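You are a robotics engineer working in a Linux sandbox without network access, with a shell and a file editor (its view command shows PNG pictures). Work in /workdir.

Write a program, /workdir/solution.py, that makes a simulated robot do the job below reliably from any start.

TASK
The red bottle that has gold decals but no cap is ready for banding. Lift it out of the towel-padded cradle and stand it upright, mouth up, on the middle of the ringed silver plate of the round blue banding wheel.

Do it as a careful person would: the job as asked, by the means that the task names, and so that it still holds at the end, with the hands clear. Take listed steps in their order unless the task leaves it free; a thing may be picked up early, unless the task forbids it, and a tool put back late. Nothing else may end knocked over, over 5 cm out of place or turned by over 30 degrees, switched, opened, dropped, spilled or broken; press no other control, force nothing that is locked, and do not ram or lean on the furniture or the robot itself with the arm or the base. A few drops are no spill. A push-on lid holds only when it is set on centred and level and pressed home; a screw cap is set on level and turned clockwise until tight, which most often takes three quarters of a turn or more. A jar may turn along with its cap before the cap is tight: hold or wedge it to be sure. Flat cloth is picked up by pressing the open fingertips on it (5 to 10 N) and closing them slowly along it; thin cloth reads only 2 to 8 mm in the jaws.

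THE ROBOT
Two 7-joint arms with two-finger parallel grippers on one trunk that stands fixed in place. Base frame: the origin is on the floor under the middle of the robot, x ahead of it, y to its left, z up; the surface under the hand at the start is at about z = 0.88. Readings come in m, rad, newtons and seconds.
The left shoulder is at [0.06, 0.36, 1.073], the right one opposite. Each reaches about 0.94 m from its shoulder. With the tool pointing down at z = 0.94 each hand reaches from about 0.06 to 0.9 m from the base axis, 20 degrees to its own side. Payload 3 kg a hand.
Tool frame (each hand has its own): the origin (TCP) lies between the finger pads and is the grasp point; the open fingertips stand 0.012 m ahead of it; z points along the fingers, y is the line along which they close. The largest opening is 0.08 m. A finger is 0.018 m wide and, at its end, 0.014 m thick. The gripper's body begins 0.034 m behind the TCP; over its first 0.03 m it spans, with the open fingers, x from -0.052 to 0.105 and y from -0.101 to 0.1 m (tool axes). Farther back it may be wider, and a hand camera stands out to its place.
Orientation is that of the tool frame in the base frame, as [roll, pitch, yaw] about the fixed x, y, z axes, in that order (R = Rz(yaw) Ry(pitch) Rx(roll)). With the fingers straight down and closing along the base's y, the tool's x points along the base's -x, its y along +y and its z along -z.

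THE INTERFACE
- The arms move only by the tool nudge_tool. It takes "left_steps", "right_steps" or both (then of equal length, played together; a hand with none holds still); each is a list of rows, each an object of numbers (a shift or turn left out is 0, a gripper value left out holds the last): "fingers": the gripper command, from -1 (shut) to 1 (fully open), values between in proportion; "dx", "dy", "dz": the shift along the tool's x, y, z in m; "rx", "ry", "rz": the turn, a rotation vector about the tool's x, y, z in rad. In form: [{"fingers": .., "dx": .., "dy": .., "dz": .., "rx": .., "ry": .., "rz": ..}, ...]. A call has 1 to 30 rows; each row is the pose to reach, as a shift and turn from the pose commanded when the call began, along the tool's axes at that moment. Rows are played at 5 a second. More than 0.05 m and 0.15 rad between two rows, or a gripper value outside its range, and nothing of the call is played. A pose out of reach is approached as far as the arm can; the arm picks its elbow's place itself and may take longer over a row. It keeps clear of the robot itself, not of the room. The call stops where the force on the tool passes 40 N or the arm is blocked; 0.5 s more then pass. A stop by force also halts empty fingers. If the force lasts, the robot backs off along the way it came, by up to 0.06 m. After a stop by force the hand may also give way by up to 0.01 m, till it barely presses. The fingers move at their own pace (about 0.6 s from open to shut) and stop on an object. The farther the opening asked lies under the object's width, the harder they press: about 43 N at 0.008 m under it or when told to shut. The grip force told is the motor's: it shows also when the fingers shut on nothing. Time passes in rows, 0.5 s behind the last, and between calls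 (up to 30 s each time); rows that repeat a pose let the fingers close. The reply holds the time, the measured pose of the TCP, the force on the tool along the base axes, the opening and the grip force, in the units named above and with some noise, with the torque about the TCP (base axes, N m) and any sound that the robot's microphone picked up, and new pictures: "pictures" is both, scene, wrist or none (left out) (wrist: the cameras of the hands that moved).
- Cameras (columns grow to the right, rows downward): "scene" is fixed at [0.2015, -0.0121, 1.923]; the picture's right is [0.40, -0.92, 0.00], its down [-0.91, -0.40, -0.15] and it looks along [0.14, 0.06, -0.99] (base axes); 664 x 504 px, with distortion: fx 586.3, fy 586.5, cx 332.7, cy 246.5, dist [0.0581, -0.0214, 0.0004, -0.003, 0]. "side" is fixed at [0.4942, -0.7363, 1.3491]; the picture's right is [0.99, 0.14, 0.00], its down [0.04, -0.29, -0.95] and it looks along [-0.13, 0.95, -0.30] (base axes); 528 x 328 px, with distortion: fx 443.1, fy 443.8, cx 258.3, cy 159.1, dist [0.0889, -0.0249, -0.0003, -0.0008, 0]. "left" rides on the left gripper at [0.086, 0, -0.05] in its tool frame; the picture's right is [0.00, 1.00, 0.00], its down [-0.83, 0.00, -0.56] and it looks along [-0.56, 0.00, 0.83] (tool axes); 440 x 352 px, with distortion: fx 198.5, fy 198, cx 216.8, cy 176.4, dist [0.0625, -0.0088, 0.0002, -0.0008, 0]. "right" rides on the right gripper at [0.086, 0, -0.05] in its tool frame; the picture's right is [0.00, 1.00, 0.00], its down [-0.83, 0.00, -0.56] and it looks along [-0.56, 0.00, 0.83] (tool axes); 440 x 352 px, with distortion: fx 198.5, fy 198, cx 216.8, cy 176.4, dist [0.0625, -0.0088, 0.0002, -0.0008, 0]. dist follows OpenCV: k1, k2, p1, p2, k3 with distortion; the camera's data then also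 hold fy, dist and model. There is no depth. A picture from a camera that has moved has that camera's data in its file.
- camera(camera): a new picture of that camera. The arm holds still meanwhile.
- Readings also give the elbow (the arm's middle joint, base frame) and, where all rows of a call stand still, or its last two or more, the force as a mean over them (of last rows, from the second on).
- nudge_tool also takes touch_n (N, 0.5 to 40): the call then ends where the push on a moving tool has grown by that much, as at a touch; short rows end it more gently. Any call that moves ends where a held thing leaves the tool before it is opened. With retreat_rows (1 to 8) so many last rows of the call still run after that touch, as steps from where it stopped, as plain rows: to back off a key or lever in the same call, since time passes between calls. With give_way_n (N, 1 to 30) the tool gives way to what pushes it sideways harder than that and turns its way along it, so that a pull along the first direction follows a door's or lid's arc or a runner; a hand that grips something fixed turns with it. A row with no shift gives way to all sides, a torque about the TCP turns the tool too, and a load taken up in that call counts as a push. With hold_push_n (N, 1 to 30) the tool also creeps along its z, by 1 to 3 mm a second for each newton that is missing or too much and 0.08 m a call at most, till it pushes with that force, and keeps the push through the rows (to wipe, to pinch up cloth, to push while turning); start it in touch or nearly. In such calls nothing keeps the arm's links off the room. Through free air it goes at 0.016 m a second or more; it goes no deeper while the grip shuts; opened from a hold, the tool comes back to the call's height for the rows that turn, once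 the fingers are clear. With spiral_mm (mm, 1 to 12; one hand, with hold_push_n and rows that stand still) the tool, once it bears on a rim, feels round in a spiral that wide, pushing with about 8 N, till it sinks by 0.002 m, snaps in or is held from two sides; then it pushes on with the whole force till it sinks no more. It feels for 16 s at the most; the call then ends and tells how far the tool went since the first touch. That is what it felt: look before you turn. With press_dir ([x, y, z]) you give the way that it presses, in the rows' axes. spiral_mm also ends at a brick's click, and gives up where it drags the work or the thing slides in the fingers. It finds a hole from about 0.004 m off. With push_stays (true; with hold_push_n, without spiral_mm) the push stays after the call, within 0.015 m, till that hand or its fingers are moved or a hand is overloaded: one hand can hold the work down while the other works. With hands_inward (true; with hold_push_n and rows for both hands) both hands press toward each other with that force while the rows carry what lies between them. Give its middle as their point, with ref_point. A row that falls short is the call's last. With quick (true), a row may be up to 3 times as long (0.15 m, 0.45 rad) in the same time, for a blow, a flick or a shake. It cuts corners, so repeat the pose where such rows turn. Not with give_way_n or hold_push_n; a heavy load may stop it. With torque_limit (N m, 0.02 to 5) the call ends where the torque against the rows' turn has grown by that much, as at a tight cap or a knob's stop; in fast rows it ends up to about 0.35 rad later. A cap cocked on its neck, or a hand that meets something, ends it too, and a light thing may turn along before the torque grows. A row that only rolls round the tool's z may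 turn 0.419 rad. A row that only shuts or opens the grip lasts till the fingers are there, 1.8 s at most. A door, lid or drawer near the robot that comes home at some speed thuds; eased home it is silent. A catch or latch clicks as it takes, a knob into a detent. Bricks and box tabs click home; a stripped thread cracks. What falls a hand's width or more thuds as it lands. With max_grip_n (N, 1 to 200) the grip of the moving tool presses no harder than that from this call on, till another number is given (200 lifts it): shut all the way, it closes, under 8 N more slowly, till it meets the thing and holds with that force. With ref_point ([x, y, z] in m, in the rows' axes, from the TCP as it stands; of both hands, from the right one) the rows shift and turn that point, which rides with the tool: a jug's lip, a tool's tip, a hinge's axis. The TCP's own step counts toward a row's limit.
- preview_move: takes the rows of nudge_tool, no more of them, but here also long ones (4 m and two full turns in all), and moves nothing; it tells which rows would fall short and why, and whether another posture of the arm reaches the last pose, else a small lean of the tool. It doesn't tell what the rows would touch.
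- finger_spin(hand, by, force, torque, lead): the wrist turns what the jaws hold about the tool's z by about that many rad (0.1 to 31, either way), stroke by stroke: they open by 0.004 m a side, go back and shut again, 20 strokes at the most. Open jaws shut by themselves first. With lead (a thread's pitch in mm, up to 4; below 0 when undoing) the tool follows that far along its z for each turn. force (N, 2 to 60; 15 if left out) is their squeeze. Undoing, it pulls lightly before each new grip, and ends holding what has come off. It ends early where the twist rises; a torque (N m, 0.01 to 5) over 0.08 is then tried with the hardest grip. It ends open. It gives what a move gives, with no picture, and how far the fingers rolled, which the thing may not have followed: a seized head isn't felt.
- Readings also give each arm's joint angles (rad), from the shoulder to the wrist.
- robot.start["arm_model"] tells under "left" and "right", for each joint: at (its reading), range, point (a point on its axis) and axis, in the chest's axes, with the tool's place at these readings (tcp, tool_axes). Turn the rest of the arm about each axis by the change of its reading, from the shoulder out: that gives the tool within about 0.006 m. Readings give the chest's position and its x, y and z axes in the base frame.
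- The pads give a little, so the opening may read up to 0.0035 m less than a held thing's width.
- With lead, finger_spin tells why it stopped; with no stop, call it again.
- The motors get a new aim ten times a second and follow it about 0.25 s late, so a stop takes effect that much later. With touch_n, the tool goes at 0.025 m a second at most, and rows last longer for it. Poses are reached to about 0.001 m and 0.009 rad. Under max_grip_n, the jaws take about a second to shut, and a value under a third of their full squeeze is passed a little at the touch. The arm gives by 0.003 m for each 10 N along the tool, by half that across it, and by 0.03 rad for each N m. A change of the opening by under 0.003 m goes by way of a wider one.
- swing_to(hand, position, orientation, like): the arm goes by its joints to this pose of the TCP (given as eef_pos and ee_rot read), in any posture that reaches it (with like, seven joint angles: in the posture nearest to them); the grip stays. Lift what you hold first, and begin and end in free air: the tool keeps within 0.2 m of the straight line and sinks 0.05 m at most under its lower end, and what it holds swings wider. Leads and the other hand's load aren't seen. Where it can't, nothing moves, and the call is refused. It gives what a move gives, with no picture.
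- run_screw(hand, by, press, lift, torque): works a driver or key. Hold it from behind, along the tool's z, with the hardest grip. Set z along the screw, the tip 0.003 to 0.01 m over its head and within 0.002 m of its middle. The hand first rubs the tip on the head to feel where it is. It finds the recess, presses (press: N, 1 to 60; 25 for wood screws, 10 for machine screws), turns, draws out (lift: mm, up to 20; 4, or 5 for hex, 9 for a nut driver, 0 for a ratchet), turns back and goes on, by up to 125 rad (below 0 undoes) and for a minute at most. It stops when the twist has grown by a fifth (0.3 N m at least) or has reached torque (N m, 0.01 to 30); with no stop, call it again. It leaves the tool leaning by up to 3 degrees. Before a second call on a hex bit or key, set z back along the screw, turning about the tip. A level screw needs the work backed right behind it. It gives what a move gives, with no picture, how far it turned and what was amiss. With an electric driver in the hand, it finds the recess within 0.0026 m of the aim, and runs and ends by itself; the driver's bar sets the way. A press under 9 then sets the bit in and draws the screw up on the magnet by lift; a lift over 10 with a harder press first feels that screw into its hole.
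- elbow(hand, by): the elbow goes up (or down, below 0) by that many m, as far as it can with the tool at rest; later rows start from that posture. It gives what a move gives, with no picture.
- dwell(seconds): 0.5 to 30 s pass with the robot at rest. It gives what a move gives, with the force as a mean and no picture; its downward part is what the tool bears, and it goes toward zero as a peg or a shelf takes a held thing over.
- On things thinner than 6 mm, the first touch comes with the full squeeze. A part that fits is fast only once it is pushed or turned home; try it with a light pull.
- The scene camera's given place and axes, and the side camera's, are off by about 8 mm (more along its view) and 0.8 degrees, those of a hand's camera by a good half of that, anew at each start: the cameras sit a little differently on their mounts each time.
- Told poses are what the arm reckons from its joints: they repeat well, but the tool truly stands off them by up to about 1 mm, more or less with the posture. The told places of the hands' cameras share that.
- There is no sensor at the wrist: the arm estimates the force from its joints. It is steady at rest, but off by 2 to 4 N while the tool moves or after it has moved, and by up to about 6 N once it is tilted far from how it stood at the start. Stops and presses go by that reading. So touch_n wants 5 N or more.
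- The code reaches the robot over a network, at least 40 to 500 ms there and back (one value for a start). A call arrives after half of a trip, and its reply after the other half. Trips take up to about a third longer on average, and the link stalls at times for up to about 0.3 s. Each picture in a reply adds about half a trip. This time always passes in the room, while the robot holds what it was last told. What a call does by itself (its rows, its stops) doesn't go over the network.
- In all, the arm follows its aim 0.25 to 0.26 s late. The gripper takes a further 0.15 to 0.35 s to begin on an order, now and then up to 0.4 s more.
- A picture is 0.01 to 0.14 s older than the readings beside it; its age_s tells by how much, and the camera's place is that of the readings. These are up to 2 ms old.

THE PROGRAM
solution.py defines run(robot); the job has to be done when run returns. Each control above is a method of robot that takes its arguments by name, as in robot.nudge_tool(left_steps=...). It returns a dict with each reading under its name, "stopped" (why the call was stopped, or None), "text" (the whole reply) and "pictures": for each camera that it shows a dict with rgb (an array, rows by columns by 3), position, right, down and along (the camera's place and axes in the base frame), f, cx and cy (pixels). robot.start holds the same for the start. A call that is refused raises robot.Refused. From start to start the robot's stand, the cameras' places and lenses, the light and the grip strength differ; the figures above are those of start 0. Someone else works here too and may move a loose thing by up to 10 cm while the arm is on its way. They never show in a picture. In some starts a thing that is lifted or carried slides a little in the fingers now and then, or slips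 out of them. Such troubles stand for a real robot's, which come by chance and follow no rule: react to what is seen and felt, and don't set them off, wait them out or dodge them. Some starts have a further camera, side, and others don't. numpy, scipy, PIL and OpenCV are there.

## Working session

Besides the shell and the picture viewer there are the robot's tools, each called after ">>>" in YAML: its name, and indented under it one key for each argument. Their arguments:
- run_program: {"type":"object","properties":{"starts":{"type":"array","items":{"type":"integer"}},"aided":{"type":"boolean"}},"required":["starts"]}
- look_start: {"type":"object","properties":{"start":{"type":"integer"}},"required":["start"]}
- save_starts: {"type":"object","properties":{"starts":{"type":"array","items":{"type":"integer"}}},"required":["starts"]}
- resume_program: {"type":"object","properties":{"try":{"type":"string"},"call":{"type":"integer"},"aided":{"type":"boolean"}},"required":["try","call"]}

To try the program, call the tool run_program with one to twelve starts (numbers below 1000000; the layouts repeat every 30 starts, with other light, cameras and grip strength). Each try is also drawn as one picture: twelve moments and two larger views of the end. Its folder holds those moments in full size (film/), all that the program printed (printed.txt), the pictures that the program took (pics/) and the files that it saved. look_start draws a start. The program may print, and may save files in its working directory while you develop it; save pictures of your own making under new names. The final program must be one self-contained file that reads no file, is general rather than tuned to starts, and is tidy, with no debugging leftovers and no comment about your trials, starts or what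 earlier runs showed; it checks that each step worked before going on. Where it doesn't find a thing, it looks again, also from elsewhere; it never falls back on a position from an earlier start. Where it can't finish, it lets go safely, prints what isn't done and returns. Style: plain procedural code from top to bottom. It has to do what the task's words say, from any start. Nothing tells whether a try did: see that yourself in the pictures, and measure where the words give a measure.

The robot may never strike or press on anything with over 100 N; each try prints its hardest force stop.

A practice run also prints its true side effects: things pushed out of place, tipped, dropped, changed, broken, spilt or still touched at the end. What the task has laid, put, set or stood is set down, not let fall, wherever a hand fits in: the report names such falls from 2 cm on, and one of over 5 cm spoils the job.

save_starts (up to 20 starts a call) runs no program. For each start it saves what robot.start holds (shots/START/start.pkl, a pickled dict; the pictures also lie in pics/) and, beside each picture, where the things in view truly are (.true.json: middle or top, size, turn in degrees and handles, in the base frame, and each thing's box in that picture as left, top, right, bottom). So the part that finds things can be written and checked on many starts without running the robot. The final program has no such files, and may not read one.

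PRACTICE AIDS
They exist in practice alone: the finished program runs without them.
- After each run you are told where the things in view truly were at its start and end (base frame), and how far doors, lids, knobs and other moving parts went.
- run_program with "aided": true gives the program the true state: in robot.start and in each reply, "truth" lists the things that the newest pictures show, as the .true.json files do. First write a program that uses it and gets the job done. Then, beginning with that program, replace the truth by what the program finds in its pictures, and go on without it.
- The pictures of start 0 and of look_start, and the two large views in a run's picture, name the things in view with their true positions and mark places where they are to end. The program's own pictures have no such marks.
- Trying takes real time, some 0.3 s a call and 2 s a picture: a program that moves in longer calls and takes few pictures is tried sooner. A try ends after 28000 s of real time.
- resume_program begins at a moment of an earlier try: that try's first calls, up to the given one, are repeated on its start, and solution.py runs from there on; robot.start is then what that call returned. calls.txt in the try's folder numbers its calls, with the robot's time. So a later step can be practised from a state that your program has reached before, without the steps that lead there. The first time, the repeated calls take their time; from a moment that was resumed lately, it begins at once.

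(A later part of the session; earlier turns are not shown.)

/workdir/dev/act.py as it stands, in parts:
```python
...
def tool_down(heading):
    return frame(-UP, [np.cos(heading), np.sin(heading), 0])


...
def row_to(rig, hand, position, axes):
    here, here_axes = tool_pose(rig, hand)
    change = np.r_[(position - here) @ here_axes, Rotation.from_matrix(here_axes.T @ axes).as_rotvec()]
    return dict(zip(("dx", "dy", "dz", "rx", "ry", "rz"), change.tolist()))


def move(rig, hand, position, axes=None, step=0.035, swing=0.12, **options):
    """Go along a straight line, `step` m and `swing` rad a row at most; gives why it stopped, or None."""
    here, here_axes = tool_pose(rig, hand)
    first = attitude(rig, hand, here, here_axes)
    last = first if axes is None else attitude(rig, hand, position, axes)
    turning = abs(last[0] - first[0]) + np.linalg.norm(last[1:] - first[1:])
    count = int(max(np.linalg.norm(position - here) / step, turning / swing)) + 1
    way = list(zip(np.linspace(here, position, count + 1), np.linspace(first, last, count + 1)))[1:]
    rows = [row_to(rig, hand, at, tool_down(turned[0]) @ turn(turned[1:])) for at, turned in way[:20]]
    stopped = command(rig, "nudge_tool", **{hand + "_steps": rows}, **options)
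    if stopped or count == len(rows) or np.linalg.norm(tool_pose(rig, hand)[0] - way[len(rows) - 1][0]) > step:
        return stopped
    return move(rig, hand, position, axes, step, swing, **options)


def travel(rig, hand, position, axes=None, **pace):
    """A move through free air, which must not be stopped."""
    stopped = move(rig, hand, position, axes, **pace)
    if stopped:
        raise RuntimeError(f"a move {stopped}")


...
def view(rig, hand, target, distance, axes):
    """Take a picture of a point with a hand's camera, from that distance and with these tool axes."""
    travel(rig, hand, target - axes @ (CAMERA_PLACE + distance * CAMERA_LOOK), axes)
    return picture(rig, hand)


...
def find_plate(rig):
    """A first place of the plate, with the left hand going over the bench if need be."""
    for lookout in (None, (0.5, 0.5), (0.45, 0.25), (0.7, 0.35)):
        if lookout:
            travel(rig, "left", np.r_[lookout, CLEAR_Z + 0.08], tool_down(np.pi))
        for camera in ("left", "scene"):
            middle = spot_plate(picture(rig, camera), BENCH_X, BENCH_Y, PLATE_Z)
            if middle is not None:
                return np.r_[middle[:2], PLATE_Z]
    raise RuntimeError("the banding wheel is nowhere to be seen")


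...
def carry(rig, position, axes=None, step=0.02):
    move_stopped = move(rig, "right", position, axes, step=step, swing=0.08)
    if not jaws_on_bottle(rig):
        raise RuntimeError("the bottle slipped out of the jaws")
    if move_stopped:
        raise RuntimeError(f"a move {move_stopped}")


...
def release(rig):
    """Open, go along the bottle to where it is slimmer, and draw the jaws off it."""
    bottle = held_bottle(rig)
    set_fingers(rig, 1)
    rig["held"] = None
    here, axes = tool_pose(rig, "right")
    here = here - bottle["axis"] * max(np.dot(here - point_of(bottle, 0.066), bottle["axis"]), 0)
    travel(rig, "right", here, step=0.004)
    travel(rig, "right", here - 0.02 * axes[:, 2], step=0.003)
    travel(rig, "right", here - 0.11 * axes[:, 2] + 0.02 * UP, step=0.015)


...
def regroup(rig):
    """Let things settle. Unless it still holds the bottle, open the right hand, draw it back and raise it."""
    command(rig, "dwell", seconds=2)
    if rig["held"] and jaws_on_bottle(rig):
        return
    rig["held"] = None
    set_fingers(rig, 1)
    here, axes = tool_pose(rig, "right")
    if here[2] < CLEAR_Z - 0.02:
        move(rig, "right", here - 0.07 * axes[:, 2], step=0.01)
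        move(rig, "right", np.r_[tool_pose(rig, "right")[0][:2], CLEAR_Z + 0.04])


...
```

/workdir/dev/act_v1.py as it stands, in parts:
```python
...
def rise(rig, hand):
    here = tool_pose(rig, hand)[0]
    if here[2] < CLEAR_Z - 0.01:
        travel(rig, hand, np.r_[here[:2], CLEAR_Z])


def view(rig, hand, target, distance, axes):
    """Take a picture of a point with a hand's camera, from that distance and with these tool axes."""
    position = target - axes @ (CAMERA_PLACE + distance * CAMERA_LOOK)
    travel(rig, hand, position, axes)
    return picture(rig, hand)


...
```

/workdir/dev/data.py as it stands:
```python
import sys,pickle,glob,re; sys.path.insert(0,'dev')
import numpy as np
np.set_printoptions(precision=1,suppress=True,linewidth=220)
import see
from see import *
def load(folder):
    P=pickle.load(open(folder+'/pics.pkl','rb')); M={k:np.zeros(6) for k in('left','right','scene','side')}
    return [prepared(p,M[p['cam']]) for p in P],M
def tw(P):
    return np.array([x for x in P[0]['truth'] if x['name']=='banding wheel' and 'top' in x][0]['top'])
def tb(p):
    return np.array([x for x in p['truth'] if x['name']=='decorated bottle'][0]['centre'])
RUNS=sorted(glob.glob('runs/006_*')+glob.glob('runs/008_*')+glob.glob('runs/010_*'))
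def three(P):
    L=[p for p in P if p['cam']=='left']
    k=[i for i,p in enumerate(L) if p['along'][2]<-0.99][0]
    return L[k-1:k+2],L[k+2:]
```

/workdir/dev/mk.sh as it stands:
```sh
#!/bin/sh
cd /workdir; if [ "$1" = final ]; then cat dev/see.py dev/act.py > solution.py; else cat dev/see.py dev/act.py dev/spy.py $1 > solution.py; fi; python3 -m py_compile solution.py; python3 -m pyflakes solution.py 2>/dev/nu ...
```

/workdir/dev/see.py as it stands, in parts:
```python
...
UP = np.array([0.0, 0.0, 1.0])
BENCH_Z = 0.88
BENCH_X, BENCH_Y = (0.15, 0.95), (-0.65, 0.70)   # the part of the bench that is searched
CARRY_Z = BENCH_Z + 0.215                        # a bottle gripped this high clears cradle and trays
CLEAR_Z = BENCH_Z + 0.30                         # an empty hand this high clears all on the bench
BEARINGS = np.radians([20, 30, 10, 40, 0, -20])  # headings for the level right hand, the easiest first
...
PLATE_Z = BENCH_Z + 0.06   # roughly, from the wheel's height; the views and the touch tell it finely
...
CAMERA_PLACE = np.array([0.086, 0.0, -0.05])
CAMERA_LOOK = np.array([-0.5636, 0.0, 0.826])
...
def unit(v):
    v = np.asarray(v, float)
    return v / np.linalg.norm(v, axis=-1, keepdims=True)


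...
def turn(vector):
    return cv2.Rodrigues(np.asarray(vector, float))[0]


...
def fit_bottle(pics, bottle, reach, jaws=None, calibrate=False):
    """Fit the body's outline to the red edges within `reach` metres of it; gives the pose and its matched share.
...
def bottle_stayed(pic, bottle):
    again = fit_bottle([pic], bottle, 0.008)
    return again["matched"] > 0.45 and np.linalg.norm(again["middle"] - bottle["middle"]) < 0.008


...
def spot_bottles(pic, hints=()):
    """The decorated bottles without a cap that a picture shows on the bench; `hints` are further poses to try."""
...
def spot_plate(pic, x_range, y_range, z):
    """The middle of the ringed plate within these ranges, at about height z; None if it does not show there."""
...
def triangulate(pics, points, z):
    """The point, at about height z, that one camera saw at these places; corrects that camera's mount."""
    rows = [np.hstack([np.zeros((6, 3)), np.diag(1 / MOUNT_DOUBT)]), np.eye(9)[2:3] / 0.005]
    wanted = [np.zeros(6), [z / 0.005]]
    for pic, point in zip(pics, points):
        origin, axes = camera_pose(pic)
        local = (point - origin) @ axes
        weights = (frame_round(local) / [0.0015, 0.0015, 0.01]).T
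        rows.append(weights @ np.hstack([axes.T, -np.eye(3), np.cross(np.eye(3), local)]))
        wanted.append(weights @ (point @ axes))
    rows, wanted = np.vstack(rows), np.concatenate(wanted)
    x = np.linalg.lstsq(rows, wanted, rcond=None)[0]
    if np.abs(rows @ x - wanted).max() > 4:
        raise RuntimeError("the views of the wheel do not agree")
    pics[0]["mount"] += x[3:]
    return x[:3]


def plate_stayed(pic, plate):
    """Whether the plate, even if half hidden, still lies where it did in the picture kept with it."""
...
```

View /workdir/dev/o.png

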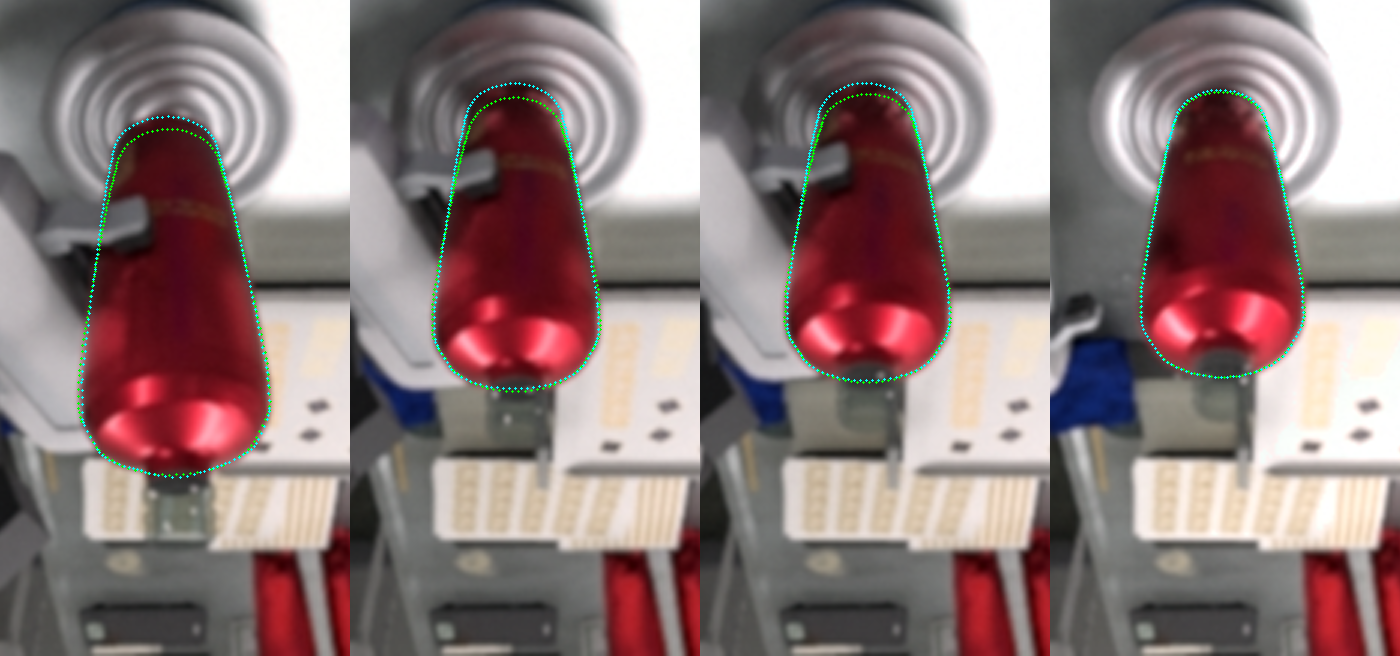

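```bash
cd /workdir && python3 - <<'E'
s=open('dev/see.py').read()
def reps(old,new):
    global s
    assert s.count(old)==1,old
    s=s.replace(old,new)
reps('''np.eye(9)[2:3] / 0.005]
    wanted = [np.zeros(6), [z / 0.005]]''','''np.eye(9)[2:3] / 0.01]
    wanted = [np.zeros(6), [z / 0.01]]''')
reps("CLEAR_Z = BENCH_Z + 0.30 ","CLEAR_Z = BENCH_Z + 0.28 ")
open('dev/see.py','w').write(s)
a=open('dev/act.py').read()
def rep(old,new):
    global a
    assert a.count(old)==1,old
    a=a.replace(old,new)
a=a.replace("CLEAR_Z + 0.08]","CLEAR_Z + 0.1]").replace("CLEAR_Z + 0.04]","CLEAR_Z + 0.06]").replace("< CLEAR_Z - 0.02:","< CLEAR_Z - 0.01:")
rep('''    travel(rig, hand, target - axes @ (CAMERA_PLACE + distance * CAMERA_LOOK), axes)
''','''    position = target - axes @ (CAMERA_PLACE + distance * CAMERA_LOOK)
    travel(rig, hand, np.r_[position[:2], max(position[2], CLEAR_Z)], axes)
''')
rep('''here - 0.11 * axes[:, 2] + 0.02 * UP, step=0.015)''','''here - 0.14 * axes[:, 2] + 0.04 * UP, step=0.015)''')
a=a.replace("move_stopped","stopped")
rep('''    rows = [row_to(rig, hand, at, tool_down(turned[0]) @ turn(turned[1:])) for at, turned in way[:20]]
''','''    # The rows of one call have to stay within half a turn, so a long way takes further calls.
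    rows = [row_to(rig, hand, at, tool_down(turned[0]) @ turn(turned[1:])) for at, turned in way[:20]]
''')
open('dev/act.py','w').write(a)
E
dev/mk.sh final; awk 'length>120{print FILENAME": "FNR": "length}' solution.py
cat > dev/fuzz.py <<'E'
from data import *
import traceback, warnings, multiprocessing as mp
warnings.simplefilter('error')
def one(f):
    rng=np.random.default_rng(abs(hash(f))%1000); P,M=load(f); bad=0; n=0
    for p in P[::2]:
        for variant in range(2):
            q=p if variant==0 else dict(p,rgb=[np.zeros_like(p['rgb']),np.full_like(p['rgb'],255),np.full_like(p['rgb'],0)+np.float32([200,20,20]),p['rgb'][...,::-1].copy()][rng.integers(4)])
            hint={'middle':np.array([rng.uniform(.2,.8),rng.uniform(-.5,.5),rng.uniform(.9,1.3)]),'axis':unit(rng.normal(size=3))}
            if rng.random()<0.2: hint['middle']=np.array(p['position'])+rng.normal(size=3)*0.03
            try:
                n+=1; spot_bottles(q,[hint]); fit_bottle([q,p],hint,0.02,jaws=unit(rng.normal(size=3))); bottle_stayed(q,hint)
                spot_plate(q,BENCH_X,BENCH_Y,PLATE_Z); plate_stayed(q,{'middle':hint['middle'],'pic':p})
            except Exception: bad+=1; print(f,p['n'],variant,traceback.format_exc()[-400:])
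    return n,bad
cv2.setNumThreads(1)
with mp.Pool(4) as pool: print(np.sum(pool.map(one,sorted(glob.glob('runs/013_*')+glob.glob('runs/014_*'))),0))
E
OMP_NUM_THREADS=1 timeout 550 python3 dev/fuzz.py 2>&1 | tail -30
```

```text
738 solution.py
Traceback (most recent call last):
  File "/workdir/dev/data.py", line 7, in load
    P=pickle.load(open(folder+'/pics.pkl','rb')); M={k:np.zeros(6) for k in('left','right','scene','side')}
ResourceWarning: unclosed file <_io.BufferedReader name='runs/014_start30/pics.pkl'>
Exception ignored in: <_io.FileIO name='runs/014_start32/pics.pkl' mode='rb' closefd=True>
Traceback (most recent call last):
  File "/workdir/dev/data.py", line 7, in load
    P=pickle.load(open(folder+'/pics.pkl','rb')); M={k:np.zeros(6) for k in('left','right','scene','side')}
ResourceWarning: unclosed file <_io.BufferedReader name='runs/014_start32/pics.pkl'>
Exception ignored in: <_io.FileIO name='runs/014_start36/pics.pkl' mode='rb' closefd=True>
Traceback (most recent call last):
  File "/workdir/dev/data.py", line 7, in load
    P=pickle.load(open(folder+'/pics.pkl','rb')); M={k:np.zeros(6) for k in('left','right','scene','side')}
ResourceWarning: unclosed file <_io.BufferedReader name='runs/014_start36/pics.pkl'>
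Exception ignored in: <_io.FileIO name='runs/014_start37/pics.pkl' mode='rb' closefd=True>
Traceback (most recent call last):
  File "/workdir/dev/data.py", line 7, in load
    P=pickle.load(open(folder+'/pics.pkl','rb')); M={k:np.zeros(6) for k in('left','right','scene','side')}
ResourceWarning: unclosed file <_io.BufferedReader name='runs/014_start37/pics.pkl'>
Exception ignored in: <_io.FileIO name='runs/014_start38/pics.pkl' mode='rb' closefd=True>
Traceback (most recent call last):
  File "/workdir/dev/data.py", line 7, in load
    P=pickle.load(open(folder+'/pics.pkl','rb')); M={k:np.zeros(6) for k in('left','right','scene','side')}
ResourceWarning: unclosed file <_io.BufferedReader name='runs/014_start38/pics.pkl'>
Exception ignored in: <_io.FileIO name='runs/014_start39/pics.pkl' mode='rb' closefd=True>
Traceback (most recent call last):
  File "/workdir/dev/data.py", line 7, in load
    P=pickle.load(open(folder+'/pics.pkl','rb')); M={k:np.zeros(6) for k in('left','right','scene','side')}
ResourceWarning: unclosed file <_io.BufferedReader name='runs/014_start39/pics.pkl'>
[332   0]
```

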